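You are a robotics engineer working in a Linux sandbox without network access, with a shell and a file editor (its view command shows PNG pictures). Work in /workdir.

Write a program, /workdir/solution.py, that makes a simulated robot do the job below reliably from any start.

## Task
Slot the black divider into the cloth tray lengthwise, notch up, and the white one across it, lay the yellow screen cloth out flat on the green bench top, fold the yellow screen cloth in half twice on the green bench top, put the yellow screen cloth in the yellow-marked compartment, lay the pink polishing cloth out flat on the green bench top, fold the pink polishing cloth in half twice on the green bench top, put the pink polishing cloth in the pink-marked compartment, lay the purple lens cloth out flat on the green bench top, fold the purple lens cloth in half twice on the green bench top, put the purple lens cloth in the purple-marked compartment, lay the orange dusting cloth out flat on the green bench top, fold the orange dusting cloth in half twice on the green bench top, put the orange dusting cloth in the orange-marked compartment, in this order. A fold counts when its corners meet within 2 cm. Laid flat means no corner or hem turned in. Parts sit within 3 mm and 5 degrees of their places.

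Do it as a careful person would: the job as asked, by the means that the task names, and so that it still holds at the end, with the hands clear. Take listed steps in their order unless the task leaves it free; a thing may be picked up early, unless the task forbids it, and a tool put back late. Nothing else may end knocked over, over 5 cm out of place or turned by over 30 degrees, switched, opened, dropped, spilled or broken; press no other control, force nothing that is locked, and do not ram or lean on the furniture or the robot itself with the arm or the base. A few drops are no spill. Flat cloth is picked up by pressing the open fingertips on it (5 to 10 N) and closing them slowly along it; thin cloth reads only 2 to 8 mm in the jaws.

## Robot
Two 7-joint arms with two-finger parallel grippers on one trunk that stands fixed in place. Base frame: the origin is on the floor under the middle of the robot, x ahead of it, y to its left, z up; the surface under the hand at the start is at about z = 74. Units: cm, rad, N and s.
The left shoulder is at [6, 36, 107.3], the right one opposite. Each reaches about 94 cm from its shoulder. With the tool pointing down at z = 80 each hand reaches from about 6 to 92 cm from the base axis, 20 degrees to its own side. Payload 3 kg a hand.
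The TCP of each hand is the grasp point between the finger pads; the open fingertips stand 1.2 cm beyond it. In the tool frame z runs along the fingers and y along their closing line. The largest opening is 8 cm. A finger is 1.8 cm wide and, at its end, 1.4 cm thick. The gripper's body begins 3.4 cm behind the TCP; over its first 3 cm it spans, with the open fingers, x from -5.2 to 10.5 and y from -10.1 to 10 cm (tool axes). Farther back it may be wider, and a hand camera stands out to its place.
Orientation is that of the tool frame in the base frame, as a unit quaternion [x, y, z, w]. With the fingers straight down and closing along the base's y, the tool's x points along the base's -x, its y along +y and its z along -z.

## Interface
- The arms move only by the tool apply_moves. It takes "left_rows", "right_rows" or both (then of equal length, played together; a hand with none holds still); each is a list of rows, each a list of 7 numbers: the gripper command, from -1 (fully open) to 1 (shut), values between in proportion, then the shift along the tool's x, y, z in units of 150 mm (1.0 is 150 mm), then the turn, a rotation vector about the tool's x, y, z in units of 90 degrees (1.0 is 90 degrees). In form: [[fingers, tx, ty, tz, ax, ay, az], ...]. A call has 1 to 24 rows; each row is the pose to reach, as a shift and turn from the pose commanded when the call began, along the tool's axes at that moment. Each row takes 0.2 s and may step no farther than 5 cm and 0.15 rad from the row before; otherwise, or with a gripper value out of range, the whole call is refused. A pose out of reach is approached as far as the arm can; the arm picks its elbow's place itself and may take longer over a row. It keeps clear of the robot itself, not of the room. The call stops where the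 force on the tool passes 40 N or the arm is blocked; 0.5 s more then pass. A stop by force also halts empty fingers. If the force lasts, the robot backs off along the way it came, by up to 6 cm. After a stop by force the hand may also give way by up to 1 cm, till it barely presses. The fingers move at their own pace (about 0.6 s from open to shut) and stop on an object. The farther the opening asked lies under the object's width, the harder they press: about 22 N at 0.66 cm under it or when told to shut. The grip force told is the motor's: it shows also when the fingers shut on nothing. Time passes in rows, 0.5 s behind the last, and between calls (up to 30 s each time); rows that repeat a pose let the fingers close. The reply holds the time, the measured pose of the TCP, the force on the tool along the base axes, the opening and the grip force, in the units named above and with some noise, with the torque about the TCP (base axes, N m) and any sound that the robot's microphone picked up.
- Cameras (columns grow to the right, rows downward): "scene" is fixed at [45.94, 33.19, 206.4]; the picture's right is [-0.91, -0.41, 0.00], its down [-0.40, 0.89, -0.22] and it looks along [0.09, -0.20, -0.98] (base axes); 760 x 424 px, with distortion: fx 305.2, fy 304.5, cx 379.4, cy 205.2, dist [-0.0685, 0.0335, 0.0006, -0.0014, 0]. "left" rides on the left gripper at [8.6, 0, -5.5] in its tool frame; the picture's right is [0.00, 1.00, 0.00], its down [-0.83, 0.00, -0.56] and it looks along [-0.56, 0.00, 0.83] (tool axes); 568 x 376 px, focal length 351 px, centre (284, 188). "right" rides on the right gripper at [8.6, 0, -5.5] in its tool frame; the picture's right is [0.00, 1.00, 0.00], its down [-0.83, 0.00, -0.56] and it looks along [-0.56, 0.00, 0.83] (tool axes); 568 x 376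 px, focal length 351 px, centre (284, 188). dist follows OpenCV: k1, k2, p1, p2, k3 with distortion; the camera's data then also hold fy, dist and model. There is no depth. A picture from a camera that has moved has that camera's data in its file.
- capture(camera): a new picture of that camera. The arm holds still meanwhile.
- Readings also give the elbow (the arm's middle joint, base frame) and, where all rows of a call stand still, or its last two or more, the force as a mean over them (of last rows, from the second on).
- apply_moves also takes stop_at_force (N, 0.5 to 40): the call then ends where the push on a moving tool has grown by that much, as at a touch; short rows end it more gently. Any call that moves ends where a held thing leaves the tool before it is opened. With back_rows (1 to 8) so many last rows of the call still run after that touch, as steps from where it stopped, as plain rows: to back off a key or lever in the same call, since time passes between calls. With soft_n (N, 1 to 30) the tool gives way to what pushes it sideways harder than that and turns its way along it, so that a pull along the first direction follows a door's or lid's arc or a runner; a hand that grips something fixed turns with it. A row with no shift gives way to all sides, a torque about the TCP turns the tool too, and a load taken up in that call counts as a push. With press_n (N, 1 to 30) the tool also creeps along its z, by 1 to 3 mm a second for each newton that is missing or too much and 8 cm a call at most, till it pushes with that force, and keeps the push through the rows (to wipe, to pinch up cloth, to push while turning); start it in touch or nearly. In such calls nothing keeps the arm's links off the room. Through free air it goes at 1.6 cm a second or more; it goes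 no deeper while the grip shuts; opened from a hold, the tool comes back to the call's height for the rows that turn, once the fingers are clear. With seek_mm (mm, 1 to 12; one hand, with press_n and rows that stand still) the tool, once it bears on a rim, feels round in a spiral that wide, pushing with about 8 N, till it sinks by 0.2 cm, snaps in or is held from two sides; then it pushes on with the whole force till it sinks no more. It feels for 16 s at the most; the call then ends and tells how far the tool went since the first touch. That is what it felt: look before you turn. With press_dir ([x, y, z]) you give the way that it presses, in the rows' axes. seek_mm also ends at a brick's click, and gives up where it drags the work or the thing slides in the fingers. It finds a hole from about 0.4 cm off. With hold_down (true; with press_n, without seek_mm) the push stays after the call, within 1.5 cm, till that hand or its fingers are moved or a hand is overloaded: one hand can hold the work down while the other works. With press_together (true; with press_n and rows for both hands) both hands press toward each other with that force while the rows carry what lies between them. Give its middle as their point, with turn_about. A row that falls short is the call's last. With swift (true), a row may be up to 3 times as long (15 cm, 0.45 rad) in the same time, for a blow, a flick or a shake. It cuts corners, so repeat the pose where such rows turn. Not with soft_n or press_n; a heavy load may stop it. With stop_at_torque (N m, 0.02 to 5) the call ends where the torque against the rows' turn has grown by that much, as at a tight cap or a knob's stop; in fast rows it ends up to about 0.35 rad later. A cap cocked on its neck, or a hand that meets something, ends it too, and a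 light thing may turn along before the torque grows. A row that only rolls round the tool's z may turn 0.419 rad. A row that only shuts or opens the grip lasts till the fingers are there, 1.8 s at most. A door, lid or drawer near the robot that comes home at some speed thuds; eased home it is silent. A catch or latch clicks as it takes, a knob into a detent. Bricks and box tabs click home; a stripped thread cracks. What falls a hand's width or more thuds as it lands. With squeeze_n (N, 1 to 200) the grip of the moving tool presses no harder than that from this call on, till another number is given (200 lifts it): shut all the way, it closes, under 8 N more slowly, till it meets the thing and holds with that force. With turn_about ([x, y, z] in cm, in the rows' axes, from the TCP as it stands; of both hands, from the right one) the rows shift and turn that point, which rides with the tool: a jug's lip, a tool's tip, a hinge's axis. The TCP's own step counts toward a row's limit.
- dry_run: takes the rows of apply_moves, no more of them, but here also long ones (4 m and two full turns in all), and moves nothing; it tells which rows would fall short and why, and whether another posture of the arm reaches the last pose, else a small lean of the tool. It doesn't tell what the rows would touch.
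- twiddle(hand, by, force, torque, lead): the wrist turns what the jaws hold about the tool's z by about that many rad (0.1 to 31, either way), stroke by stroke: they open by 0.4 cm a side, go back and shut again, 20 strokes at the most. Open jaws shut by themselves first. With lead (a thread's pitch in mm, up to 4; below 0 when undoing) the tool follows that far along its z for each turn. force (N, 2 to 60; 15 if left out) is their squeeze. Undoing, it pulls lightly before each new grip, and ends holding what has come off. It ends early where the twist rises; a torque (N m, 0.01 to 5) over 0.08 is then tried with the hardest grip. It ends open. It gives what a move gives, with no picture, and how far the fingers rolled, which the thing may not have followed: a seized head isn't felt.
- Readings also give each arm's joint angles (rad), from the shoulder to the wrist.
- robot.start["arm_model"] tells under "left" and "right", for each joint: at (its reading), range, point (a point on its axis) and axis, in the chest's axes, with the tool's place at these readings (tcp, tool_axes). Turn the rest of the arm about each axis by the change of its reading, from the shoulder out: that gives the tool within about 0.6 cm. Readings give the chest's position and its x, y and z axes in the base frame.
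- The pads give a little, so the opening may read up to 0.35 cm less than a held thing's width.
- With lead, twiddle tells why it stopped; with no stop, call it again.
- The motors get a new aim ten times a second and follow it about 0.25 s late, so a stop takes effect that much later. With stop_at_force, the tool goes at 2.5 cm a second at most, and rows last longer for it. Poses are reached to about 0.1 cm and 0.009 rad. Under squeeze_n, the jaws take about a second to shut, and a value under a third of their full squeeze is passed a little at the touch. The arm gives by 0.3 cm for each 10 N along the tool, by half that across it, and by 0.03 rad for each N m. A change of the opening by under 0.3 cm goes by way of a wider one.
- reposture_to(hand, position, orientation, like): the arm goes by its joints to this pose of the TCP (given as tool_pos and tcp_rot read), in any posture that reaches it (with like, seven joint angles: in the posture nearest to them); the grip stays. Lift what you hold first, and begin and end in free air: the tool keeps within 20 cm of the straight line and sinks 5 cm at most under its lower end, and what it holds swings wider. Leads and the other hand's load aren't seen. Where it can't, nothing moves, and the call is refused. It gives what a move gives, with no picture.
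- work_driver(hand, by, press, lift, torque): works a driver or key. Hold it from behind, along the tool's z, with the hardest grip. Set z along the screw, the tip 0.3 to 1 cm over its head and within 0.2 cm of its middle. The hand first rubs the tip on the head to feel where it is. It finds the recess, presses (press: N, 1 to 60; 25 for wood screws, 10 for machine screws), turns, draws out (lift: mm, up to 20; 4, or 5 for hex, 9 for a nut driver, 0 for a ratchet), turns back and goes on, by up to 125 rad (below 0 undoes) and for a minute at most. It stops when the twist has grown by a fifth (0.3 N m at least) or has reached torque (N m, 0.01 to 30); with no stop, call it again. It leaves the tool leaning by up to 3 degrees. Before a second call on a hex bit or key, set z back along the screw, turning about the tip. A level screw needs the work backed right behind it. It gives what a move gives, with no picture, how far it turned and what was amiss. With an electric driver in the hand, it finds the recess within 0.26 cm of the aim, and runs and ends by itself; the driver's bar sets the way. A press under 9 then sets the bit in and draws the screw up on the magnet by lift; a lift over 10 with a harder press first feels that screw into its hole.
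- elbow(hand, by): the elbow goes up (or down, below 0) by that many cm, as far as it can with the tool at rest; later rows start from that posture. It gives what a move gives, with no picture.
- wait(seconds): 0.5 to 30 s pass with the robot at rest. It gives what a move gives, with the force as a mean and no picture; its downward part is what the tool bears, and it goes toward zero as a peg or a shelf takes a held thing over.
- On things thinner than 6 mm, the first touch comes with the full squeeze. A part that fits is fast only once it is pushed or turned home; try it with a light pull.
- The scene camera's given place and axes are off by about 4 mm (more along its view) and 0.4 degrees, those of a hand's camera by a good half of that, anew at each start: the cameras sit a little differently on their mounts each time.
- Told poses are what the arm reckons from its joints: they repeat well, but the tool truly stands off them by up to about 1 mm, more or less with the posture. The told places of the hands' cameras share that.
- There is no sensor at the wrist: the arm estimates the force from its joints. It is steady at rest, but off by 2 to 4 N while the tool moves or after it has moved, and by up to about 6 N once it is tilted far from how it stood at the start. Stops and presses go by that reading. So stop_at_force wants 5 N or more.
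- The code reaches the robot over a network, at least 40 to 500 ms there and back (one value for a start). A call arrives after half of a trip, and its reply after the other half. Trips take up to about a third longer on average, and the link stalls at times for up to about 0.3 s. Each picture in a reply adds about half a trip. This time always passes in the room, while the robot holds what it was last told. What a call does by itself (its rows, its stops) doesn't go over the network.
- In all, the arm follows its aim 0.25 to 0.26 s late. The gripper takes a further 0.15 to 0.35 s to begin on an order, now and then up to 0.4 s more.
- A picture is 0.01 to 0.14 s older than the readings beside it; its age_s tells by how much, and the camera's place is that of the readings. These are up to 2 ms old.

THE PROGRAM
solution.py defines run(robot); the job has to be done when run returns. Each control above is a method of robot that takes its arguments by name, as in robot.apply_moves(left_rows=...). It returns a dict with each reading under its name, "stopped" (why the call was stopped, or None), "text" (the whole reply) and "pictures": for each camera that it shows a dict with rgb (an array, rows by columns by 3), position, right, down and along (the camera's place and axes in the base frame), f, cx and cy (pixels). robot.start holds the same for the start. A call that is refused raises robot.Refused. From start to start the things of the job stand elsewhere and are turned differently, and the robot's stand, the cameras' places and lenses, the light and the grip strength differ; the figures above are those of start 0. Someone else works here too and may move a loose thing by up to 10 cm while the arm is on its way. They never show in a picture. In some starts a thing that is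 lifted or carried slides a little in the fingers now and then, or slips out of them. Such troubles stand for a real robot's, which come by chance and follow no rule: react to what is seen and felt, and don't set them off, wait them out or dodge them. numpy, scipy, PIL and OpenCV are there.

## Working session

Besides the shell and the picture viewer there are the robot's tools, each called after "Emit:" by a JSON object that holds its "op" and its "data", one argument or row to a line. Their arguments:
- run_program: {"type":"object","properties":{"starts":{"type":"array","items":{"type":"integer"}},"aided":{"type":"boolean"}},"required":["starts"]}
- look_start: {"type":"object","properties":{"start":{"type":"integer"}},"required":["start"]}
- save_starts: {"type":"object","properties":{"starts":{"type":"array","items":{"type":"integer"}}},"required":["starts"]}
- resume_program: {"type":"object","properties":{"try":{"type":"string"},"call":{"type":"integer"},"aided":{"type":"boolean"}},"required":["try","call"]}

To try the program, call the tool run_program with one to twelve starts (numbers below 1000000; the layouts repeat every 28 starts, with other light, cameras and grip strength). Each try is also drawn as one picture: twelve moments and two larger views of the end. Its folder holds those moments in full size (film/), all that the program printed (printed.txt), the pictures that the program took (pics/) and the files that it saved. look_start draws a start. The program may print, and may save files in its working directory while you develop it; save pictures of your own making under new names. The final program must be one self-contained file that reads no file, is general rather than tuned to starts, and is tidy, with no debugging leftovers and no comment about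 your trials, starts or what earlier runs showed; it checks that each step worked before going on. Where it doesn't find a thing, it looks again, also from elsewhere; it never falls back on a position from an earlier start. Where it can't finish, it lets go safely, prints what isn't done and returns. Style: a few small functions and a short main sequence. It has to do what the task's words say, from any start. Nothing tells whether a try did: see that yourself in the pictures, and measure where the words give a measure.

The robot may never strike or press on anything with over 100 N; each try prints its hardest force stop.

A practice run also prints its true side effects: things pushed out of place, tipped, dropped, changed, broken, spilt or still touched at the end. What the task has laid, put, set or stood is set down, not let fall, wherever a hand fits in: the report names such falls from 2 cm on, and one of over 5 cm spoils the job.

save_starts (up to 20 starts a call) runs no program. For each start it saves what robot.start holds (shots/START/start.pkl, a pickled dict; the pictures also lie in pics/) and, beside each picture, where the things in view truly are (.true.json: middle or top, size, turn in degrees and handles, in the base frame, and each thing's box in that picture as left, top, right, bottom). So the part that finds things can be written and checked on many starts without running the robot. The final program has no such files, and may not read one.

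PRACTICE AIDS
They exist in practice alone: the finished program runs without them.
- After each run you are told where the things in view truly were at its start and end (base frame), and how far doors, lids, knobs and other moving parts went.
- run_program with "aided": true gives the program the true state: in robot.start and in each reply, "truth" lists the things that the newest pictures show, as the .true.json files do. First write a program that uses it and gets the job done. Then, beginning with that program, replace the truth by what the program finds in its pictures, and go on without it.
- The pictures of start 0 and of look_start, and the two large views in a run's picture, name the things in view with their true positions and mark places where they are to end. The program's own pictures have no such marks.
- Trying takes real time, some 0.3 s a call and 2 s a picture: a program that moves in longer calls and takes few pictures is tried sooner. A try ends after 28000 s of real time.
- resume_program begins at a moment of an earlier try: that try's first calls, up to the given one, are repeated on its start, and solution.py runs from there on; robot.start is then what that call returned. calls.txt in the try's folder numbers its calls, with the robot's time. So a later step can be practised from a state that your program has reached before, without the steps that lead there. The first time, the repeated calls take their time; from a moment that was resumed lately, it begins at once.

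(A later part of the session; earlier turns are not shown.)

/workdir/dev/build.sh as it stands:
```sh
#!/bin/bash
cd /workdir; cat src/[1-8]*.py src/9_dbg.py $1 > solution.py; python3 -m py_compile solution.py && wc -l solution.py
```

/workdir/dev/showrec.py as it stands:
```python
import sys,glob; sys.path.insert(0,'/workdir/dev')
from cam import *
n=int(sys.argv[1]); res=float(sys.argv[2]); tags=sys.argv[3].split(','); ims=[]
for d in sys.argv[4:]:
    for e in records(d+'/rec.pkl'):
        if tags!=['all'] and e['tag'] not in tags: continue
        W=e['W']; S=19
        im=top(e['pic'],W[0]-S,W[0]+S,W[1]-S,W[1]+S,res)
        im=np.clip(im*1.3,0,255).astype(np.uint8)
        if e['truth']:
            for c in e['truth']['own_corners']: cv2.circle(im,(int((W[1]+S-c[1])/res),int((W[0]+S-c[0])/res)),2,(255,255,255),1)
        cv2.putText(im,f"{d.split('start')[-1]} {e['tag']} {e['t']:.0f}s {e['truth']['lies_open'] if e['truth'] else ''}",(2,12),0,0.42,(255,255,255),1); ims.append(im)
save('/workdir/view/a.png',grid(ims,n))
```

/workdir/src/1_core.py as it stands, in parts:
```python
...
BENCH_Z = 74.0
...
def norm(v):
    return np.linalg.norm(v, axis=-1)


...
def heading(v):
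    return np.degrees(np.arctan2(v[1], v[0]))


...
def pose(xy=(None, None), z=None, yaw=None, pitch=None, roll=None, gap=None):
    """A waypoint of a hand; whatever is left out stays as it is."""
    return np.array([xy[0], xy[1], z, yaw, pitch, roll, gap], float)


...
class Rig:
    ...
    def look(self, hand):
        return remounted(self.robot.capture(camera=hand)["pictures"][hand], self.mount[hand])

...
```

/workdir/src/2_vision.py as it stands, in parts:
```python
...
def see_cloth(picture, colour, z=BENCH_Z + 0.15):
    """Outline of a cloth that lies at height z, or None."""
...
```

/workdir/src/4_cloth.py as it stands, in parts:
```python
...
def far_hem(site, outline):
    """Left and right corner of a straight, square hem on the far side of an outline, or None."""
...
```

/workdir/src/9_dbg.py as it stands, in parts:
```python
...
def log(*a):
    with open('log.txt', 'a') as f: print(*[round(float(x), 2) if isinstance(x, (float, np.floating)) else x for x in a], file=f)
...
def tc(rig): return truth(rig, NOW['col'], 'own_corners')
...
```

```bash
cd /workdir && cat src/5_main.py && cat src/9_dbg.py && cat dev/r15.py && cat dev/r13.py && cat dev/v.sh && cat dev/setup32.py
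```

```text
# ------------------------------------------------------------------ the job

def clear_work_area(rig, site):
    """The orange cloth comes last but lies in the way: heap it at the back of the bench."""
    for shade in DIVIDERS:
        site.stands[shade] = find_divider(rig, "right", shade, site.stand)
    find_cloth(rig, site, "orange")
    put_down(rig, pick_up(rig, site, "orange"), site.tray + [35, 65])


def do_cloth(rig, site, colour):
    NOW.update(col=colour, tag="lay")  #dbg
    outline = lay_flat(rig, site, colour)
    outline = fold_first(rig, site, colour, outline)
    outline = fold_second(rig, site, colour, outline)
    stow(rig, site, colour, outline)


def persist(step, rig, site, *what, tries=6):
    """Do a step, starting it afresh after each mishap."""
    for tries_left in reversed(range(TUNE("tries", tries))):
        try:
            return step(rig, site, *what)
        except Mishap as mishap:
            log("MISHAP", rig.state["t"], what, mishap)  #dbg
            set_down(rig, site)
            if not tries_left:
                raise


def run(robot):
    rig = Rig(robot)
    steps = [(fit_divider, shade, "divider") for shade in DIVIDERS] + [(do_cloth, colour, "cloth") for colour in COLOURS]
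    steps = steps[TUNE("first", 0):TUNE("steps", 6)]  #dbg
    try:
        site = Site(find_marks(rig, "right"))
        for hand in ("right", "left"):
            calibrate(rig, hand, site.tray)
        log("MOUNT", {h: m.round(3).tolist() for h, m in rig.mount.items()})  #dbg
        persist(clear_work_area, rig, site)
        while steps:
            persist(steps[0][0], rig, site, steps[0][1])
            log("DONE", steps[0][1], rig.state["t"])  #dbg
            steps.pop(0)
        rig.move({hand: [resting(hand)] for hand in SIDE})
    except Mishap as mishap:
        print(f"Stopped because {mishap}. Not done:", ", ".join(f"the {name} {kind}" for _, name, kind in steps))
import pickle, traceback
np.set_printoptions(precision=2, suppress=True, linewidth=220, legacy='1.25')
NOW = dict(col='orange', shade='black', tag='', tune={}); REC = []; VIEWS = []
def log(*a):
    with open('log.txt', 'a') as f: print(*[round(float(x), 2) if isinstance(x, (float, np.floating)) else x for x in a], file=f)
def TUNE(k, v): return NOW['tune'].get(k, v)
def truth(rig, key, field='centre'):
    for t in rig.state.get('truth', []):
        if t['name'].startswith(key) and field in t: return t
def tc(rig): return truth(rig, NOW['col'], 'own_corners')
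def trace(rig, tracks, options):
    s = rig.state
    miss = {h: float(norm(rig.place(h) - t[-1, :3])) for h, t in tracks.items()}
    with open('trace.txt', 'a') as f:
        print(s['t'], *[f"{h[0]} {rig.measured(h)} F{np.array(s[h+'_force'])} q{np.array(s[h+'_joint angles'])}" for h in tracks], options, s['stopped'] or '', file=f)
    if not options and not s['stopped'] and (max(miss.values()) > 0.6): log('   !!', s['t'], miss, (s['stopped'] or '')[:100])
    for l in s['text'].split('\n'):
        if 'sound' in l.lower() or 'heard' in l.lower(): log('   SOUND', s['t'], l[:100])
def thing(rig, hand, tag):
    t = truth(rig, NOW['shade']); y = truth(rig, 'cloth tray')
    log('   ', tag, rig.state['t'], rig.place(hand), 'F', np.array(rig.state[hand + '_force']), t and (t['centre'], t.get('yaw'), t.get('tilt')), y and y['centre'][:2])
def divider_error(rig, hand, shade, middle, angle):
    NOW['shade'] = shade; t = truth(rig, shade)
    log('divider', shade, hand, middle, angle, t and turned(middle - t['centre'][:2], -t['yaw']))
def grips(rig, hands):
    t = tc(rig); out = []
    for h in hands:
        d = (np.array(t['own_corners']) - rig.place(h)) @ rig.axes(h) if t else np.zeros((1, 3))
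        out += [rig.width(h), rig.state[h + '_grasp_force'], d[np.argmin(norm(d))].round(1)]
    log('   grips', *out)
def corners(rig, tag):
    t = tc(rig)
    if t: log('   corners', tag, t['own_corners'])
def aim_error(rig, hand, p, turn):
    t = tc(rig)
    if t:
        c = np.array(t['own_corners']); log('   aim turn', round(turn), 'corner', ((c - p) @ rig.axes(hand))[np.argmin(norm(c - p))].round(1), 'drops', np.sort(HANG_Z - c[:, 2]))
def small(p): return dict(p, rgb=cv2.imencode('.png', p['rgb'])[1])
def keep_view(rig, holder, picture, turn):
    t = tc(rig)
    with open('views.pkl', 'ab') as f: pickle.dump(dict(pic=small(picture), turn=turn, holder=holder, col=NOW['col'], t=rig.state['t'], corners=t and t['own_corners']), f)
def spread_of(t):
    c = np.array(t['own_corners']); return np.sort(norm(c[:, None] - c)[np.triu_indices(4, 1)]).round(1)
def keep_survey(rig, picture, outline, work):
    t = tc(rig)
    with open('rec.pkl', 'ab') as f: pickle.dump(dict(pic=small(picture), truth=t, col=NOW['col'], tag=NOW['tag'], W=work, t=rig.state['t']), f)
    log(' survey', NOW['col'], NOW['tag'], 't', rig.state['t'], 'area', outline is not None and round(cv2.contourArea(outline)), t and (t['lies_open'], t['top_z']), t and spread_of(t))


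N = [0]
def shot(rig, hand, name):
    p = rig.look(hand); N[0] += 1; im = p['rgb'][::-1, ::-1, ::-1][:280, 24:544]
    cv2.imwrite(f'x_{N[0]:02d}{hand[0]}{name}.png', cv2.resize(np.clip(im * (110 / im.mean()), 0, 255).astype(np.uint8), None, fx=.55, fy=.55, interpolation=cv2.INTER_AREA))
_run = run
def run(robot):
    try: _run(robot)
    except Exception: log(traceback.format_exc())

def rel(rig, tag, origin, along):
    t = tc(rig)
    if t: log('   rel', tag, turned(np.array(t['own_corners']) - [*origin, 74], -heading(along)).round(1).tolist(), spread_of(t)[-1])
def keep_close(rig, picture, near, inward):
    with open('close.pkl', 'ab') as f: pickle.dump(dict(pic=small(picture), truth=tc(rig), col=NOW['col'], near=near, inward=inward, t=rig.state['t']), f)

def side_shot(rig, hand, target, yaw, pitch, dist):
    rig.move({hand: [view_pose(target, dist, yaw, pitch)]}); shot(rig, hand, 'side')

def film(rig, target=None, yaw=0, pitch=0, dist=48, hand='left'):
    if not TUNE('film', 0): return
    if target is not None: rig.move({hand: [view_pose(target, dist, yaw, pitch)]})
    N[0] += 1; im = rig.look(hand)['rgb'][::-1, ::-1, ::-1][110:266, 179:389]
    cv2.imwrite(f'x_{N[0]:02d}film.png', cv2.resize(np.clip(im * (110 / im.mean()), 0, 255).astype(np.uint8), None, fx=4/3, fy=4/3))
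def run(robot):
    rig, site = setup(robot); colour = 'yellow'; h = 'right'
    try:
      c = np.array(tc(rig)['own_corners'])[:, :2]; far = np.argsort(c[:, 0])[2:]; i, j = far[np.argsort(c[far, 1])]; home = c[i] - [1, -0.5]
      rig.move({'left': [resting('left')]})
      for name in V['seq']:
        v = V[name]; c = np.array(tc(rig)['own_corners'])[:, :2]
        inw = turned(unit(c[i] - c[j]), -90); ins = turned(inw, -v.get('diag', 0)); hem = c[i] + v.get('inset', 1.3) * turned(inw, -90) - 0.1 * ins
        def st():
            k = np.array(tc(rig)['own_corners'])[i]; return [round(float((k[:2] - c[i]) @ ins), 1), round(float(k[2] - 74), 1)]
        def P(run, z, *rest):
            p = scooping(h, hem, ins, run, z, *rest); p[4] = v.get('lean', 0); p[:2] -= 1.2 * np.sin(np.radians(p[4])) * towards(p[3]); return p
        out = [st()]; first = v['a'][0]
        rig.move({h: [P(first[0], BENCH_Z + r, *first[2:]) for r in (3, 1.2, 0.7)]})
        rig.move({h: [pose(z=TOUCH_Z - 0.3)]}, pace=0.08, stop_at_force=5); floor = rig.place(h)[2] - P(0, 0.05, *first[2:])[2]
        with suppress(Mishap): rig.move({h: [P(run, floor + rise, *rest) for run, rise, *rest in v['a']]}, pace=v.get('pace', 0.35))
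        out.append(st()); log(name, out, round(float(floor), 2), (rig.state['stopped'] or '')[:50])
        rig.move({h: [P(v['a'][-1][0] - 2.5, floor + 1.2, 5, 6, 25), pose(z=BENCH_Z + 6)]}, pace=2)
        k = np.array(tc(rig)['own_corners'])[i, :2]; d = turned(inw, -45)
        slide(rig, h, k + 2.2 * d, home - k - 0.3 * d, 90)
      survey(rig, site, colour, site.work)
    except Exception: log(traceback.format_exc())
def S(*pts, roll=.7, turn=25): return tuple((a, b, roll, 6.5, turn) for a, b in pts)
B = ((-1.2,-.08),(.5,-.08),(1.4,.25),(2.2,1))
def run(robot):
    rig, site = setup(robot); colour = 'yellow'; NOW['tune'].update(V)
    outline = see_cloth(rig.look('left'), colour)
    for v in V['seq']:
        NOW['tune'].update(v); NOW['tag'] = 'lay'; log(v)
        try:
            lay_by_hem(rig, site, *far_hem(site, outline))
        except Mishap as m: log('MISHAP', m); set_down(rig, site)
        except Exception: log(traceback.format_exc()); return
        outline = survey(rig, site, colour, site.work); misshape(outline, 25, 25)
#!/bin/bash
# dev/v.sh setupNN rN "dict(...)"
cd /workdir; (cat dev/$1.py dev/$2.py; echo "V = $3") > dev/m2.py; bash dev/build.sh dev/m2.py
def setup(robot, colour='yellow', off=0):
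    rig = Rig(robot); NOW['col'] = colour
    rig.mount = {h: np.array(m) for h, m in {'left': [-0.014, -0.12, 0.048, -0.215, 0.088, 0.006], 'right': [0.286, -0.242, -0.017, 0.093, -0.191, 0.006]}.items()}
    return rig, Site(dict(zip(COLOURS, np.array([45, -31 + off]) + np.array([[-8.7, 8.2], [8.7, 8.2], [-8.7, -8.2], [8.7, -8.2]]))))
```

```bash
cd /workdir && cat src/1_core.py src/2_vision.py
```

```text
"""Slot two dividers into a tray, then lay out, fold and stow four cloths.

Lengths are in cm and angles in degrees, in the robot's base frame.
"""
import re
from contextlib import suppress

import cv2
import numpy as np
from scipy.ndimage import distance_transform_edt, map_coordinates
from scipy.optimize import least_squares
from scipy.spatial.transform import Rotation

SIDE = {"left": 1, "right": -1}
OTHER = {"left": "right", "right": "left"}
SHOULDER = {"left": np.array([6.0, 36.0]), "right": np.array([6.0, -36.0])}
CAMERA_PLACE = np.array([8.6, 0.0, -5.5])
CAMERA_AXIS = np.array([-0.56, 0.0, 0.83])
BENCH_Z = 74.0
TOUCH_Z = BENCH_Z + 1.2
TRAY_FLOOR_Z = BENCH_Z + 0.4
TRAY_RIM_Z = BENCH_Z + 4.0
COLOURS = ("yellow", "pink", "purple", "orange")


class Mishap(Exception):
    """A step did not go as planned."""


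# ---------------------------------------------------------------- geometry

def norm(v):
    return np.linalg.norm(v, axis=-1)


def unit(v):
    return v / np.maximum(norm(v), 1e-9)[..., None]


def heading(v):
    return np.degrees(np.arctan2(v[1], v[0]))


def towards(angle):
    return np.array([np.cos(np.radians(angle)), np.sin(np.radians(angle))])


def wrap(angle, span=360):
    return (angle + span / 2) % span - span / 2


def turned(points, angle):
    """Points (2D or 3D) turned about the vertical."""
    size = np.shape(points)[-1]
    return points @ Rotation.from_euler("z", -angle, degrees=True).as_matrix()[:size, :size]


# ------------------------------------------------------------------ motion

def tool_axes(yaw, pitch=0.0, roll=0.0):
    """Fingers down, camera facing along yaw; pitch swings the fingers forward."""
    return Rotation.from_euler("ZYX", [yaw, -pitch, roll], degrees=True).as_matrix() * [-1, 1, -1]


def tool_angles(axes):
    return Rotation.from_matrix(axes * [-1, 1, -1]).as_euler("ZYX", degrees=True) * [1, -1, 1]


def pose(xy=(None, None), z=None, yaw=None, pitch=None, roll=None, gap=None):
    """A waypoint of a hand; whatever is left out stays as it is."""
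    return np.array([xy[0], xy[1], z, yaw, pitch, roll, gap], float)


def view_pose(target, distance, yaw, pitch):
    """The waypoint at which a hand's camera looks at a 3D point."""
    place = target - tool_axes(yaw, pitch) @ (CAMERA_PLACE + distance * CAMERA_AXIS)
    return pose(place, place[2], yaw, pitch, 0)


def bearing(hand, xy):
    return heading(xy - SHOULDER[hand])


def reach(hand, xy):
    return norm(xy - SHOULDER[hand])


def easy_yaw(hand, xy, yaw, span=360):
    """The yaw, give or take whole spans, nearest the middle of the wrist's range."""
    middle = bearing(hand, xy[:2]) - 45 * SIDE[hand]
    return middle + wrap(yaw - middle, span)


class Rig:
    """The robot, moved by waypoints in the base frame."""

    def __init__(self, robot):
        self.robot = robot
        self.state = robot.start
        self.aim = {hand: self.measured(hand) for hand in SIDE}
        self.mount = {hand: np.zeros(6) for hand in SIDE}

    def place(self, hand):
        return np.array(self.state[hand + "_tool_pos"], float)

    def axes(self, hand):
        return Rotation.from_quat(self.state[hand + "_tcp_rot"]).as_matrix()

    def width(self, hand):
        return self.state[hand + "_width"]

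    def holds(self, hand):
        return self.aim[hand][6] < 0.1 and self.width(hand) > 0.11

    def measured(self, hand):
        place = self.place(hand)
        yaw, pitch, roll = tool_angles(self.axes(hand))
        return pose(place, place[2], easy_yaw(hand, place, yaw), pitch, roll, self.width(hand))

    def look(self, hand):
        return remounted(self.robot.capture(camera=hand)["pictures"][hand], self.mount[hand])

    def raise_elbows(self):
        """Bring back an elbow that has drifted to the side; the hands must be in free air."""
        for hand in SIDE:
            joints, place = self.state[hand + "_joint angles"], self.measured(hand)
            if abs(joints[2]) > 0.3 and place[4] < 35:
                swing, twist = SIDE[hand] * np.radians([-bearing(hand, place[:2]), place[3] - bearing(hand, place[:2])])
                upright = [swing, joints[1], 0, joints[3], 0, joints[5], twist]
                before = self.state["t"]  #dbg
                with suppress(self.robot.Refused):
                    self.state = self.robot.reposture_to(hand=hand, position=place[:3].tolist(), like=[*map(float, upright)],
                                                         orientation=list(self.state[hand + "_tcp_rot"]))
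                log("   elbow", before, self.state["t"] - before, hand, joints[:3], self.state[hand + "_joint angles"][:3], norm(self.place(hand) - place[:3]), self.state["stopped"])  #dbg

    def move(self, ways, pace=4.7, hold=0, smooth=False, **options):
        """Take each hand through its waypoints, in step with the other.

        Returns whether a touch that was asked for ended the move. A knock is a Mishap;
        after a stop without force, the move goes on.
        """
        legs = max(len(way) for way in ways.values())
        paths = np.array([[self.aim[hand]] + way + [pose()] * (legs - len(way)) for hand, way in ways.items()])
        for leg in range(legs):
            paths[:, leg + 1] = np.where(np.isnan(paths[:, leg + 1]), paths[:, leg], paths[:, leg + 1])
        for _ in range(5):
            paths[:, 0, :6] = [self.measured(hand)[:6] for hand in ways]
            stopped, leg = self.follow(dict(zip(ways, paths)), row_moments(paths, pace, hold, smooth), options)
            if not stopped:
                return False
            if "force" in stopped:
                break
            paths = paths[:, leg:]
        if "force" in stopped and "stop_at_force" in options:
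            return True
        raise Mishap(stopped)

    def follow(self, paths, moments, options):
        """Play the rows of some paths; returns why and on which leg they were stopped, if so."""
        for first in range(0, len(moments), 24):
            part = moments[first:first + 24]
            tracks = {hand: np.array([np.interp(part, range(len(path)), column) for column in path.T]).T
                      for hand, path in paths.items()}
            rows = {hand + "_rows": [self.row(hand, point) for point in track] for hand, track in tracks.items()}
            self.state = self.robot.apply_moves(**rows, **options)
            trace(self, tracks, options)  #dbg
            stopped = self.state["stopped"]
            found = re.search(r"row (\d+)", stopped or "")
            last = min(int(found[1]), len(part)) - 1 if found else -1
            self.aim.update({hand: track[last] for hand, track in tracks.items()})
            if stopped:
                self.stay(*paths)
                return stopped, int(np.ceil(part[last])) - 1
            if first + 24 < len(moments) and any(norm(self.place(hand) - self.aim[hand][:3]) > 0.25 for hand in paths):
                return "a hand falls short", int(part[-1])
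        return None, None

    def feel_in(self, hand):
        """Press what the shut hand holds on a rim and feel round till it sinks."""
        self.state = self.robot.apply_moves(**{hand + "_rows": [[1, 0, 0, 0, 0, 0, 0]] * 2}, press_n=10, seek_mm=5)
        log("   seek", self.state["t"], self.place(hand), self.state["stopped"], [l for l in self.state["text"].split("\n") if "seek" in l or "felt" in l or "sank" in l])  #dbg
        self.stay(hand)

    def stay(self, *hands):
        for hand in hands:
            self.aim[hand][:6] = self.measured(hand)[:6]

    def row(self, hand, point):
        axes = self.axes(hand)
        shift = (point[:3] - self.place(hand)) @ axes / 15
        turn = Rotation.from_matrix(axes.T @ tool_axes(*point[3:6])).as_rotvec(degrees=True) / 90
        return [float(value) for value in (np.clip(1 - point[6] / 4, -1, 1), *shift, *turn)]


def row_moments(paths, pace, hold, smooth):
    """Where along the paths' legs the rows fall, so that no row steps too far."""
    step = np.abs(np.diff(paths, axis=1))
    turn = np.hypot(step[..., 3] + step[..., 5], step[..., 4])
    rows = np.maximum(np.maximum(norm(step[..., :3]) / pace, turn / 8).max(axis=0), 1)
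    marks = np.append(0, np.cumsum(rows if smooth else np.ceil(rows)))
    share = np.linspace(0, 1, int(np.ceil(marks[-1] * (1.5 if smooth else 1))) + 1)[1:]
    if smooth:
        share = share ** 2 * (3 - 2 * share)
    return np.interp(np.append(share, [1] * hold) * marks[-1], marks, range(len(marks)))


# ------------------------------------------------------------------ vision

# Lowest hue, highest hue and lowest saturation.
TINTS = {"yellow": (42, 80, 0.45), "pink": (305, 358, 0.22), "purple": (238, 290, 0.25),
         "orange": (5, 28.5, 0.42), "green": (130, 190, 0.3), "brown": (28.5, 48, 0.27)}


def remounted(picture, error):
    """The picture with its camera shifted and turned by an error given in the camera's axes."""
    axes = np.array([picture["right"], picture["down"], picture["along"]], float)
    right, down, along = Rotation.from_rotvec(error[3:], degrees=True).as_matrix() @ axes
    return dict(picture, position=picture["position"] + error[:3] @ axes, right=right, down=down, along=along)


def project(picture, points):
    """Pixels at which 3D points show."""
    seen = (points - picture["position"]) @ np.array([picture["right"], picture["down"], picture["along"]]).T
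    return picture["f"] * seen[:, :2] / np.maximum(seen[:, 2:], 1e-3) + [picture["cx"] - 0.5, picture["cy"] - 0.5]


def rays(picture, pixels):
    slope = (np.reshape(pixels, (-1, 2)) - [picture["cx"] - 0.5, picture["cy"] - 0.5]) / picture["f"]
    return slope @ np.array([picture["right"], picture["down"]]) + picture["along"]


def on_level(picture, pixels, z):
    """Where pixels lie on the level plane at height z."""
    ray, eye = rays(picture, pixels), picture["position"]
    return np.float32(eye[:2] + ray[:, :2] * (z - eye[2]) / np.minimum(ray[:, 2:], -1e-3))


def hsv(picture):
    return cv2.split(cv2.cvtColor(cv2.GaussianBlur(np.float32(picture["rgb"]) / 255, (0, 0), 0.8), cv2.COLOR_RGB2HSV))


def tint_mask(picture, colour, against_grey=False):
    low, high, pale = TINTS[colour]
    if against_grey:
        cast = np.median(picture["rgb"], axis=(0, 1))
        picture = dict(picture, rgb=picture["rgb"] / cast * cast.mean())
        low, high, pale = low - 6, high + 8, 0.2
    hue, saturation, value = hsv(picture)
    return np.uint8((hue > low) & (hue < high) & (saturation > pale) & (saturation * value > 0.03))


def square(size):
    return np.ones((size, size), np.uint8)


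def contours(mask, mode=cv2.RETR_EXTERNAL):
    return [c for c in cv2.findContours(mask, mode, cv2.CHAIN_APPROX_NONE)[0] if len(c) > 40]


def middle_of(outline):
    moments = cv2.moments(np.float32(outline))
    return np.array([moments["m10"], moments["m01"]]) / moments["m00"]


def see_marks(picture):
    """Middles of the tray's coloured frames that show whole, by colour."""
    marks = {}
    for colour in COLOURS:
        for contour in contours(tint_mask(picture, colour), cv2.RETR_LIST):
            outline = on_level(picture, contour, TRAY_FLOOR_Z)
            area, box = cv2.contourArea(outline), np.prod(cv2.minAreaRect(outline)[1])
            if cv2.contourArea(contour, oriented=True) > 0 and 85 < area < 135 and area > 0.93 * box:
                marks[colour] = middle_of(outline)
    return marks


def see_bars(picture, shade, top_z):
    """Black or white bars standing over the bench, each as (middle, direction, length) of its top edge."""
    _, saturation, value = hsv(picture)
    green = tint_mask(picture, "green")
    if not green.any():
        return []
    ground = green | tint_mask(picture, "brown")
    bright = value > 0.7 * np.median(value[green > 0])
    bars = []
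    for contour in contours(cv2.morphologyEx(np.uint8((saturation < 0.27) & (bright == (shade == "white"))),
                                             cv2.MORPH_OPEN, square(3))):
        blob = cv2.drawContours(np.zeros_like(green), [contour], 0, 1, -1)
        around = cv2.dilate(blob, square(11)) > cv2.dilate(blob, square(7))
        outline = on_level(picture, contour, top_z)
        _, size, angle = cv2.minAreaRect(outline)
        if max(size) < 12 or min(size) > 7 or ground[around].mean() < 0.55:
            continue
        angle += 90 * (size[0] < size[1])
        along, across = turned(outline - picture["position"][:2], -angle).T
        far = np.percentile(across, 90 if across.mean() > 0 else 10)
        middle = [(along.min() + along.max()) / 2, far - 0.15 * np.sign(far)]
        bars.append((picture["position"][:2] + turned(middle, angle), angle, np.ptp(along)))
    return bars


def see_cloth(picture, colour, z=BENCH_Z + 0.15):
    """Outline of a cloth that lies at height z, or None."""
    core = cv2.morphologyEx(tint_mask(picture, colour), cv2.MORPH_OPEN, square(3))
    solid = cv2.erode(core, square(21))
    outlines = [on_level(picture, contour, z) for contour in contours(core)
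                if (cv2.drawContours(np.zeros_like(core), [contour], 0, 1, -1) & solid).any()]
    outlines = [outline for outline in outlines if 25 < cv2.contourArea(outline) < 900]
    return max(outlines, key=cv2.contourArea, default=None)


def see_top_layer(picture, colour, z):
    """Outline of the largest patch of a cloth that no hem crosses, or None."""
    cloth = tint_mask(picture, colour)
    if not cloth.any():
        return None
    steepness = np.hypot(*np.gradient(np.log(cv2.GaussianBlur(np.float32(picture["rgb"]).sum(axis=2), (0, 0), 1.1) + 10)))
    hems = cv2.drawContours(np.zeros_like(cloth), contours(np.uint8(steepness > 3.5 * np.median(steepness[cloth > 0])), cv2.RETR_LIST), -1, 1)
    patches = contours(cv2.morphologyEx(np.uint8(cloth > hems), cv2.MORPH_OPEN, cv2.getStructuringElement(cv2.MORPH_ELLIPSE, (9, 9))))
    return on_level(picture, max(patches, key=cv2.contourArea), z) if patches else None


def see_notch(picture, middle, angle, z):
    """Where a bar's face is cut through at height z, or None."""
    along = np.arange(-8, 8, 0.04)
    points = np.array([[*(middle + step * towards(angle)), z + rise] for rise in (-0.3, 0, 0.3) for step in along])
    pixels = np.float32(project(picture, points)).reshape(3, -1, 2)
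    face = cv2.remap(np.float32(picture["rgb"]), pixels, None, cv2.INTER_LINEAR).mean(axis=0)
    before, after = np.roll(face, 16, axis=0), np.roll(face, -16, axis=0)
    narrowness = norm(face - (before + after) / 2) - norm(before - after)
    peak = narrowness.argmax()
    contrast = norm(face - (before + after)[peak] / 2) * (np.abs(along - along[peak]) < 0.64)
    log("   notch", narrowness[peak], along[peak])  #dbg
    return middle + along[contrast > contrast.max() / 2].mean() * towards(angle) if narrowness[peak] > 18 else None


def see_corners(outline):
    """Sharp outward corners of an outline, each as (tip, one edge's direction, the other's)."""
    ring = outline if cv2.contourArea(outline, oriented=True) > 0 else outline[::-1]
    ring = np.vstack([ring, ring[:1]])
    run = np.append(0, np.cumsum(norm(np.diff(ring, axis=0))))
    ring = np.column_stack([np.interp(np.arange(0, run[-1], 0.1), run, column) for column in ring.T])
    ahead = unit(np.roll(ring, -35, axis=0) - np.roll(ring, -6, axis=0))
    behind = unit(np.roll(ring, 35, axis=0) - np.roll(ring, 6, axis=0))
    chord = unit(np.roll(ring, -20, axis=0) - np.roll(ring, 20, axis=0))
    bulge = np.sum((ring - np.roll(ring, 20, axis=0)) * turned(chord, -90), axis=1)
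    peaks = (bulge > 0.8) & (bulge == np.max([np.roll(bulge, shift) for shift in range(-15, 16)], axis=0))
    return list(zip(ring[peaks], ahead[peaks], behind[peaks]))


def see_rectangle(outline, ahead=0):
    """Corners of the four-sided fit to an outline, looking ahead: near left, near right, far right, far left."""
    middle, _, angle = cv2.minAreaRect(outline)
    angle = ahead + wrap(angle - ahead, 90)
    lines = []
    for quarter in range(4):
        out, along = turned(outline - middle, -angle - 90 - 90 * quarter).T
        side = (out > 0.5 * out.max()) & (np.abs(along) < 0.8 * along.max())
        slope, offset = np.polyfit(along[side], out[side], 1)
        lines.append([*turned([1, -slope], angle + 90 + 90 * quarter), -offset])
    meets = np.cross(lines, np.roll(lines, -1, axis=0))
    return middle + meets[:, :2] / meets[:, 2:]
```

```bash
cd /workdir && cat src/3_tray.py; cat dev/two.sh dev/sum.sh
```

```text
# ------------------------------------------------------- tray and dividers

# Length, direction in the tray and height of the notch's middle over the lower edge.
DIVIDERS = {"black": (34.2, 0, 2.7), "white": (32.2, 90, 0.7)}
DIVIDER_HEIGHT = 3.4
STAND_Z = BENCH_Z + 0.8
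GRIP_HEIGHT = 2.2
GRIP_OFFSET = 2.2


def resting(hand):
    return pose((44, 38) if hand == "left" else (44, -60), 106, -60 * SIDE[hand], 0, 0, 8)


def look_at(rig, hand, xy, turn=0, distance=50):
    """Picture of a place on the bench, from as nearly above as the arm reaches."""
    xy = np.array(xy, float)
    pitch = np.interp(reach(hand, xy), [45, 85], [-25, 8])
    view = view_pose(np.append(xy, BENCH_Z), distance, bearing(hand, xy) + turn, pitch)
    rig.move({hand: [view], OTHER[hand]: [resting(OTHER[hand])]})
    rig.raise_elbows()
    return rig.look(hand)


def tray_pose(marks):
    """Middle of the tray and the direction of its long side."""
    corners = np.array(list(marks.values()))
    spokes = sorted(corners - corners.mean(axis=0), key=heading)
    sides = spokes[0] + spokes[1], spokes[1] + spokes[2]
    long_side, short_side = sorted(sides, key=norm, reverse=True)
    angle = heading(long_side)
    return corners.mean(axis=0), angle + wrap(heading(short_side) - angle, 90) / 2


class Site:
    """Where things on the bench were last seen."""

    def __init__(self, marks):
        self.marks = marks
        self.stands = {}
        self.cloths = {}
        self.right_edge = self.tray[1] - 24

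    @property
    def tray(self):
        return tray_pose(self.marks)[0]

    @property
    def stand(self):
        return np.mean([middle for middle, _ in self.stands.values()] or [self.tray + [24, 25]], axis=0)

    @property
    def work(self):
        """Middle of the free patch of bench beside the tray."""
        return np.array([48, max(self.tray[1] + 38, 0)])

    def note_cloths(self, picture):
        """Keep and return the outlines of the cloths that a picture shows on the bench."""
        seen = {colour: see_cloth(picture, colour) for colour in COLOURS}
        self.cloths = {colour: outline for colour, outline in seen.items()
                       if outline is not None and middle_of(outline)[1] > self.right_edge}
        return self.cloths

    def room_at(self, xy):
        """How far a place is from the walls and bars that a finger must not come down on."""
        run = np.linspace(-17, 17, 35)[:, None]
        tray, angle = tray_pose(self.marks)
        walls = [(tray + offset * towards(side + 90), side) for side in (angle, angle + 90) for offset in (-17, 0, 17)]
        return min(norm(middle + run * towards(side) - xy).min() for middle, side in walls + list(self.stands.values()))


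def find_marks(rig, hand, known=None):
    """All four marks of the tray. Once their pattern is known, seeing two of them is enough."""
    guess = tray_pose(known)[0] if known else (45, -30)
    places = [guess, (45, -42), (45, -18), (58, -30)]
    for attempt in range(8):
        seen = see_marks(look_at(rig, hand, places.pop(0), (0, 20, -20)[attempt % 3] - 20 * (hand == "left")))
        log("   marks", seen)  #dbg
        if len(seen) == len(COLOURS):
            return seen
        if known and seen:
            before, now = (np.array([marks[colour] for colour in seen]) for marks in (known, seen))
            angle = heading(now[-1] - now[0]) - heading(before[-1] - before[0])
            return {colour: now.mean(axis=0) + turned(xy - before.mean(axis=0), angle) for colour, xy in known.items()}
        places.insert(0 if seen else len(places), np.mean(list(seen.values()), axis=0) if seen else guess)
    raise Mishap("the tray was not found")


def calibrate(rig, hand, tray):
    """Find how the hand's camera really sits, from the tray's marks seen from several sides."""
    pictures = [look_at(rig, hand, tray, turn, distance) for turn, distance in ((50, 52), (0, 42), (-50, 52))]
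    sights = [(picture, COLOURS.index(colour), project(picture, np.array([[*xy, TRAY_FLOOR_Z]])))
              for picture in pictures for colour, xy in see_marks(picture).items()]

    def misfit(unknown):
        marks = np.column_stack([tray + unknown[6:].reshape(4, 2), [TRAY_FLOOR_Z] * 4])
        misses = [project(remounted(picture, unknown[:6]), marks[[mark]]) - pixel for picture, mark, pixel in sights]
        return np.append(misses, 1.5 * unknown[:6])

    rig.mount[hand] = rig.mount[hand] + least_squares(misfit, np.zeros(14)).x[:6]
    fit = least_squares(misfit, np.zeros(14)); log("calib", hand, len(sights), fit.x[:6], "rms", fit.fun[:-6].std().round(2), "tray", tray + fit.x[6:].reshape(4, 2).mean(0))  #dbg


def find_divider(rig, hand, shade, guess):
    """Middle and direction of a divider in its stand, with its notch the right way up."""
    length, _, notch_height = DIVIDERS[shade]
    for place in (guess, (68, -20), (68, 5), (55, -5)):
        picture = look_at(rig, hand, place, -bearing(hand, np.array(place)) / 2)
        for closer in range(4):
            bars = [bar for bar in see_bars(picture, shade, STAND_Z + DIVIDER_HEIGHT) if bar[2] < length + 2]
            log("   bars", shade, bars)  #dbg
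            if not bars:
                break
            middle, angle, seen = max(bars, key=lambda bar: bar[2])
            if closer and seen > length / 2 and norm(middle - place) < 3:
                notch = see_notch(picture, middle, angle, STAND_Z + notch_height)
                if notch is not None:
                    return notch, angle
            place = middle
            rig.move({hand: [view_pose(np.append(place, STAND_Z + 3), 33 + closer, wrap(angle + 90, 180), 2 * closer)]})
            picture = rig.look(hand)
    raise Mishap(f"the {shade} divider was not found")


def divider_grip(hand, middle, angle):
    """Where and at what yaw a hand holds a divider, clear of the notch."""
    facing = bearing(hand, middle) - 20 * SIDE[hand]
    yaw = facing + wrap(angle - facing, 180)
    return middle - GRIP_OFFSET * towards(yaw), yaw


def take_divider(rig, hand, middle, angle):
    xy, yaw = divider_grip(hand, middle, angle)
    rig.move({hand: [pose(xy - 3 * unit(xy - SHOULDER[hand]), BENCH_Z + 14, yaw, 0, 0, 3), pose(xy, STAND_Z + 5.5)]})
    if not rig.move({hand: [pose(z=STAND_Z + GRIP_HEIGHT)]}, stop_at_force=8):
        rig.move({hand: [pose(gap=1), pose(gap=0)]}, hold=1)
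    rig.move({hand: [pose(z=STAND_Z + GRIP_HEIGHT + 2), pose(z=TRAY_RIM_Z + 7)]}, pace=2)
    log("  took", rig.width(hand))  #dbg


def lower_divider(rig, hand, middle, angle, floor_z):
    """Lower a divider to a floor, feeling it into the slots that it meets; tells whether it got there.

    If only one end sinks, the hand tilts, and the next attempt is made a little toward that end.
    """
    xy, yaw = divider_grip(hand, middle, angle)
    home = floor_z + GRIP_HEIGHT
    for _ in range(3):
        rig.move({hand: [pose(xy, home + 9, yaw, 0, 0), pose(z=home + 5)]}, pace=3.5)
        rig.move({hand: [pose(z=home - 0.1)]}, pace=0.3, stop_at_force=8)
        thing(rig, hand, "down")  #dbg
        if rig.place(hand)[2] > home + 0.5:
            rig.feel_in(hand)
        if rig.place(hand)[2] < home + 0.5 and abs((rig.place(hand)[:2] - xy) @ towards(yaw + 90)) < 0.3:
            return True
        xy = xy - 0.3 * np.sign(rig.measured(hand)[4]) * towards(yaw)
        rig.move({hand: [pose(z=home + 9)]}, pace=1)
    return False


def press_home(rig, hand):
    """Let go of a divider, press on its top edge and check its height."""
    top = TRAY_FLOOR_Z + DIVIDER_HEIGHT + TOUCH_Z - BENCH_Z
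    rig.move({hand: [pose(gap=2), pose(), pose(z=top + 1.2), pose(), pose(gap=0)]}, pace=2)
    touched = rig.move({hand: [pose(z=top - 0.6)]}, pace=0.2, stop_at_force=7)
    height = rig.place(hand)[2] - top
    thing(rig, hand, f"pressed {touched} {height:.2f}")  #dbg
    rig.move({hand: [pose(z=top + 8), pose(gap=8)]})
    if not touched or abs(height) > 0.2:
        raise Mishap("a divider does not stand on the tray's floor")


def fit_divider(rig, site, shade):
    """Take a divider from its stand to its slots; if it will not go in, put it back."""
    middle, angle = site.stands[shade] = find_divider(rig, "right", shade, site.stand)
    hand = min(SIDE, key=lambda hand: max(reach(hand, middle), reach(hand, site.tray)))
    if hand == "left":
        middle, angle = find_divider(rig, hand, shade, middle)
    divider_error(rig, hand, shade, middle, angle)  #dbg
    take_divider(rig, hand, middle, angle)
    for _ in range(3):
        site.marks = find_marks(rig, hand, site.marks)
        tray, tray_angle = tray_pose(site.marks)
        log("  tray", tray, tray_angle)  #dbg
        if not rig.holds(hand):
            raise Mishap(f"the {shade} divider is not in the fingers")
        if lower_divider(rig, hand, tray, tray_angle + DIVIDERS[shade][1], TRAY_FLOOR_Z):
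            return press_home(rig, hand)
    lower_divider(rig, hand, middle, angle, STAND_Z)
    raise Mishap(f"the {shade} divider would not go in")


#!/bin/bash
# newest resume: log, surveys in one row, shots under them
cd /workdir; python3 - <<'P'
import sys,glob,os,cv2,numpy as np
d=sorted(glob.glob('runs/*'))[-1]; rows=[]
print(''.join(l[:170].rstrip()+'\n' for l in open(d+'/log.txt') if 'elbow' not in l and 'marks' not in l),end='')
if os.path.exists(d+'/rec.pkl'): os.system(f'python3 dev/showrec.py 9 0.13 all {d}'); im=cv2.imread('view/a.png'); rows.append(im[:,im.any(axis=(0,2))])
ims=[cv2.imread(f) for f in sorted(glob.glob(d+'/x_*.png'))]
for k in range(0,len(ims),6):
    h=max(i.shape[0] for i in ims[k:k+6]); rows.append(np.hstack([cv2.copyMakeBorder(i,0,h-i.shape[0],0,0,0) for i in ims[k:k+6]]))
w=max(i.shape[1] for i in rows); cv2.imwrite('view/a.png',np.vstack([cv2.copyMakeBorder(i,0,0,0,w-i.shape[1],0) for i in rows]))
P
date
#!/bin/bash
# one-line-per-event summary of a batch: dev/sum.sh 030 [regex]
cd /workdir; for d in runs/$1_*; do echo "== ${d#runs/}"; grep -E "${2:-MISHAP|DONE|survey|Error|Refused|!!|SOUND|elbow}" $d/log.txt | cut -c1-${3:-130}; done
```

```bash
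cd /workdir && grep -h scoop runs/083_*/log.txt | cut -c1-100; python3 - <<'P'
s=open('dev/r15.py').read()
s=s.replace("far = np.argsort(c[:, 0])[2:]; i, j = far[np.argsort(c[far, 1])]; home = c[i] - [1, -0.5]","L, R = far_hem(site, see_cloth(rig.look('left'), colour)); i, j = np.argmin(norm(c - R)), np.argmin(norm(c - L)); home = c[i].copy(); log(tc(rig)['own_corners'], i, j)")
s=s.replace("round(float(k[2] - 74), 1)","round(float(k[2] - 74), 2)")
s=s.replace("5, 6, 25), pose(z=BENCH_Z + 6)","5, 6, v['a'][-1][4]), pose(z=BENCH_Z + 6)").replace("home - k - 0.3 * d, 90)","home - k - 0.1 * d, heading(-inw) + 90)")
open('dev/r16.py','w').write(s)
P
bash dev/v.sh setup32 r16 "dict(seq=['t0','t25','tm25','pin','tip','shallow','fast','pintip','t0','pin'], t0=dict(a=S(*B,turn=0)), t25=dict(a=S(*B)), tm25=dict(a=S(*B,turn=-25)), pin=dict(a=((-1,-.1,1.7,3.6,0),(.4,-.1,2,2.2,0),(.9,.35,-8,1.8,0),(1.4,.8,-2,1.8,0))), tip=dict(a=S(*B,turn=0),diag=45,inset=0), shallow=dict(a=S((-1.2,-.08),(.2,-.08),(1.6,.2),(2.4,.9),turn=0)), fast=dict(a=S((-1.2,-.08),(.4,-.08),(2,.8),turn=0),pace=2), pintip=dict(diag=45,inset=0,a=((-1,-.1,1.5,4.6,0),(.4,-.1,1.8,3.2,0),(.9,.35,-6,2.8,0),(1.4,.8,-2,2.8,0))))"
```

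```text
   scoop 283.6 {'left': (73.99, 0.23), 'right': (73.88, 0.0)}
   scoop 293.8 {'right': (73.88, 0.0)}
   scoop 316.8 {'left': (73.99, 0.18), 'right': (74.0, 0.0)}
   scoop 326.7 {'right': (73.9, 0.0)}
   scoop 350.2 {'left': (73.99, 0.16), 'right': (74.08, 0.0)}
   scoop 360.1 {'right': (73.99, 0.18)}
   scoop 403.9 {'left': (73.98, 0.0), 'right': (73.93, 0.26)}
   scoop 413.6 {'left': (73.98, 0.0)}
   scoop 435.0 {'left': (74.09, 0.0), 'right': (73.87, 0.23)}
   scoop 444.5 {'left': (74.15, 0.0)}
   scoop 467.4 {'left': (74.08, 0.16), 'right': (73.92, 0.23)}
1237 solution.py
```

Emit:
{"op": "resume_program", "data": {
  "try": "046_start32",
  "call": 112,
  "aided": true
}}

```text
start 32: the program ran to its end; ended at 451 s after 85 calls; force stops 0; side effects: none; picture: runs/085_start32/film.png
truly, at the start (base frame, cm): black divider middle [68.6, 5.7, 76.5], turned -80.0 degrees; white divider middle [73.8, 6.6, 76.5], turned -80.0 degrees; yellow screen cloth middle [35.2, 27.4, 75.7], its own corners [[38.9, 26.5, 74.1], [34.3, 35.1, 74.1], [31.3, 21.8, 74.6], [36.6, 16.1, 74.2]], 22% lying open; green bench top top [63.0, 2.5, 74.0], turned 90.0 degrees; yellow-marked compartment top [36.3, -22.8, 74.4], turned -90.0 degrees; pink polishing cloth middle [37.8, 51.6, 75.8], its own corners [[39.9, 44.9, 74.1], [32.3, 53.0, 74.1], [33.4, 63.5, 74.1], [42.4, 48.2, 74.2]], 38% lying open; pink-marked compartment top [53.7, -22.8, 74.4], turned -90.0 degrees; purple lens cloth middle [59.2, 52.7, 75.5], its own corners [[61.9, 57.5, 74.1], [56.0, 63.1, 74.1], [49.4, 58.6, 75.8], [58.7, 49.1, 74.1]], 38% lying open; purple-marked compartment top [36.3, -39.2, 74.4], turned -90.0 degrees; orange dusting cloth middle [64.5, 19.1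, 77.4], its own corners [[62.5, 12.9, 74.9], [57.1, 19.4, 74.1], [61.9, 18.4, 78.7], [74.6, 16.9, 77.0]], 23% lying open; orange-marked compartment top [53.7, -39.2, 74.4], turned -90.0 degrees; divider stand middle [71.2, 6.1, 75.0], turned -80.0 degrees; cloth tray middle [45.0, -31.0, 76.0], turned -90.0 degrees
truly, at the end (base frame, cm): black divider middle [68.6, 5.7, 76.5], turned -80.0 degrees; white divider middle [73.8, 6.6, 76.5], turned -80.0 degrees; yellow screen cloth middle [49.5, 8.8, 74.4], its own corners [[37.6, -5.3, 74.8], [61.2, 2.0, 74.8], [53.9, 25.2, 74.8], [57.6, 9.8, 74.9]], 63% lying open; green bench top top [63.0, 2.5, 74.0], turned 90.0 degrees; yellow-marked compartment top [36.3, -22.8, 74.4], turned -90.0 degrees; pink polishing cloth middle [37.8, 51.6, 75.8], its own corners [[39.9, 44.9, 74.1], [32.3, 53.0, 74.1], [33.4, 63.5, 74.1], [42.4, 48.2, 74.2]], 38% lying open; pink-marked compartment top [53.7, -22.8, 74.4], turned -90.0 degrees; purple lens cloth middle [59.2, 52.7, 75.5], its own corners [[61.9, 57.5, 74.1], [56.0, 63.1, 74.1], [49.4, 58.6, 75.8], [58.7, 49.1, 74.1]], 38% lying open; orange dusting cloth middle [84.3, 33.4, 76.1], its own corners [[79.6, 31.6, 74.1], [77.7, 32.6, 74.1], [78.4, 37.2, 74.2], [85.6, 31.7, 74.1]], 25% lying open; orange-marked compartment top [53.7, -39.2, 74.4], turned -90.0 degrees; cloth tray middle [45.0, -31.0, 76.0], turned -90.0 degrees; divider stand middle [71.2, 6.1, 75.0], turned -80.0 degrees
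```

```bash
cd /workdir && bash dev/two.sh
```

```text
  hem flaw 1.4 [52.59 25.55] [61.03  2.09]
[[36.8, -4.6, 74.3], [60.9, 2.0, 74.8], [52.5, 25.5, 74.4], [56.4, 10.0, 74.8]] 1 2
t0 [[0.0, 0.8], [2.3, 0.8]] 73.99
t25 [[0.0, 0.6], [3.2, 1.8]] 73.87
tm25 [[0.0, 0.7], [2.6, 1.5]] 73.92
pin [[0.0, 0.6], [1.6, 1.9]] 73.98
tip [[0.0, 0.7], [2.0, 0.7]] 73.96
shallow [[0.0, 0.7], [2.5, 0.7]] 73.98
fast [[0.0, 0.7], [2.5, 1.3]] 73.99
pintip [[0.0, 0.7], [1.7, 1.8]] 73.97
t0 [[0.0, 0.7], [2.4, 0.7]] 73.99
pin [[0.0, 0.7], [1.6, 2.2]] 73.98
 survey yellow  t 451.3 area 371 (0.63, 76.0) [ 8.6 15.8 24.3 24.7 25.1 34.6]
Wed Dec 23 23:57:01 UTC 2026
```

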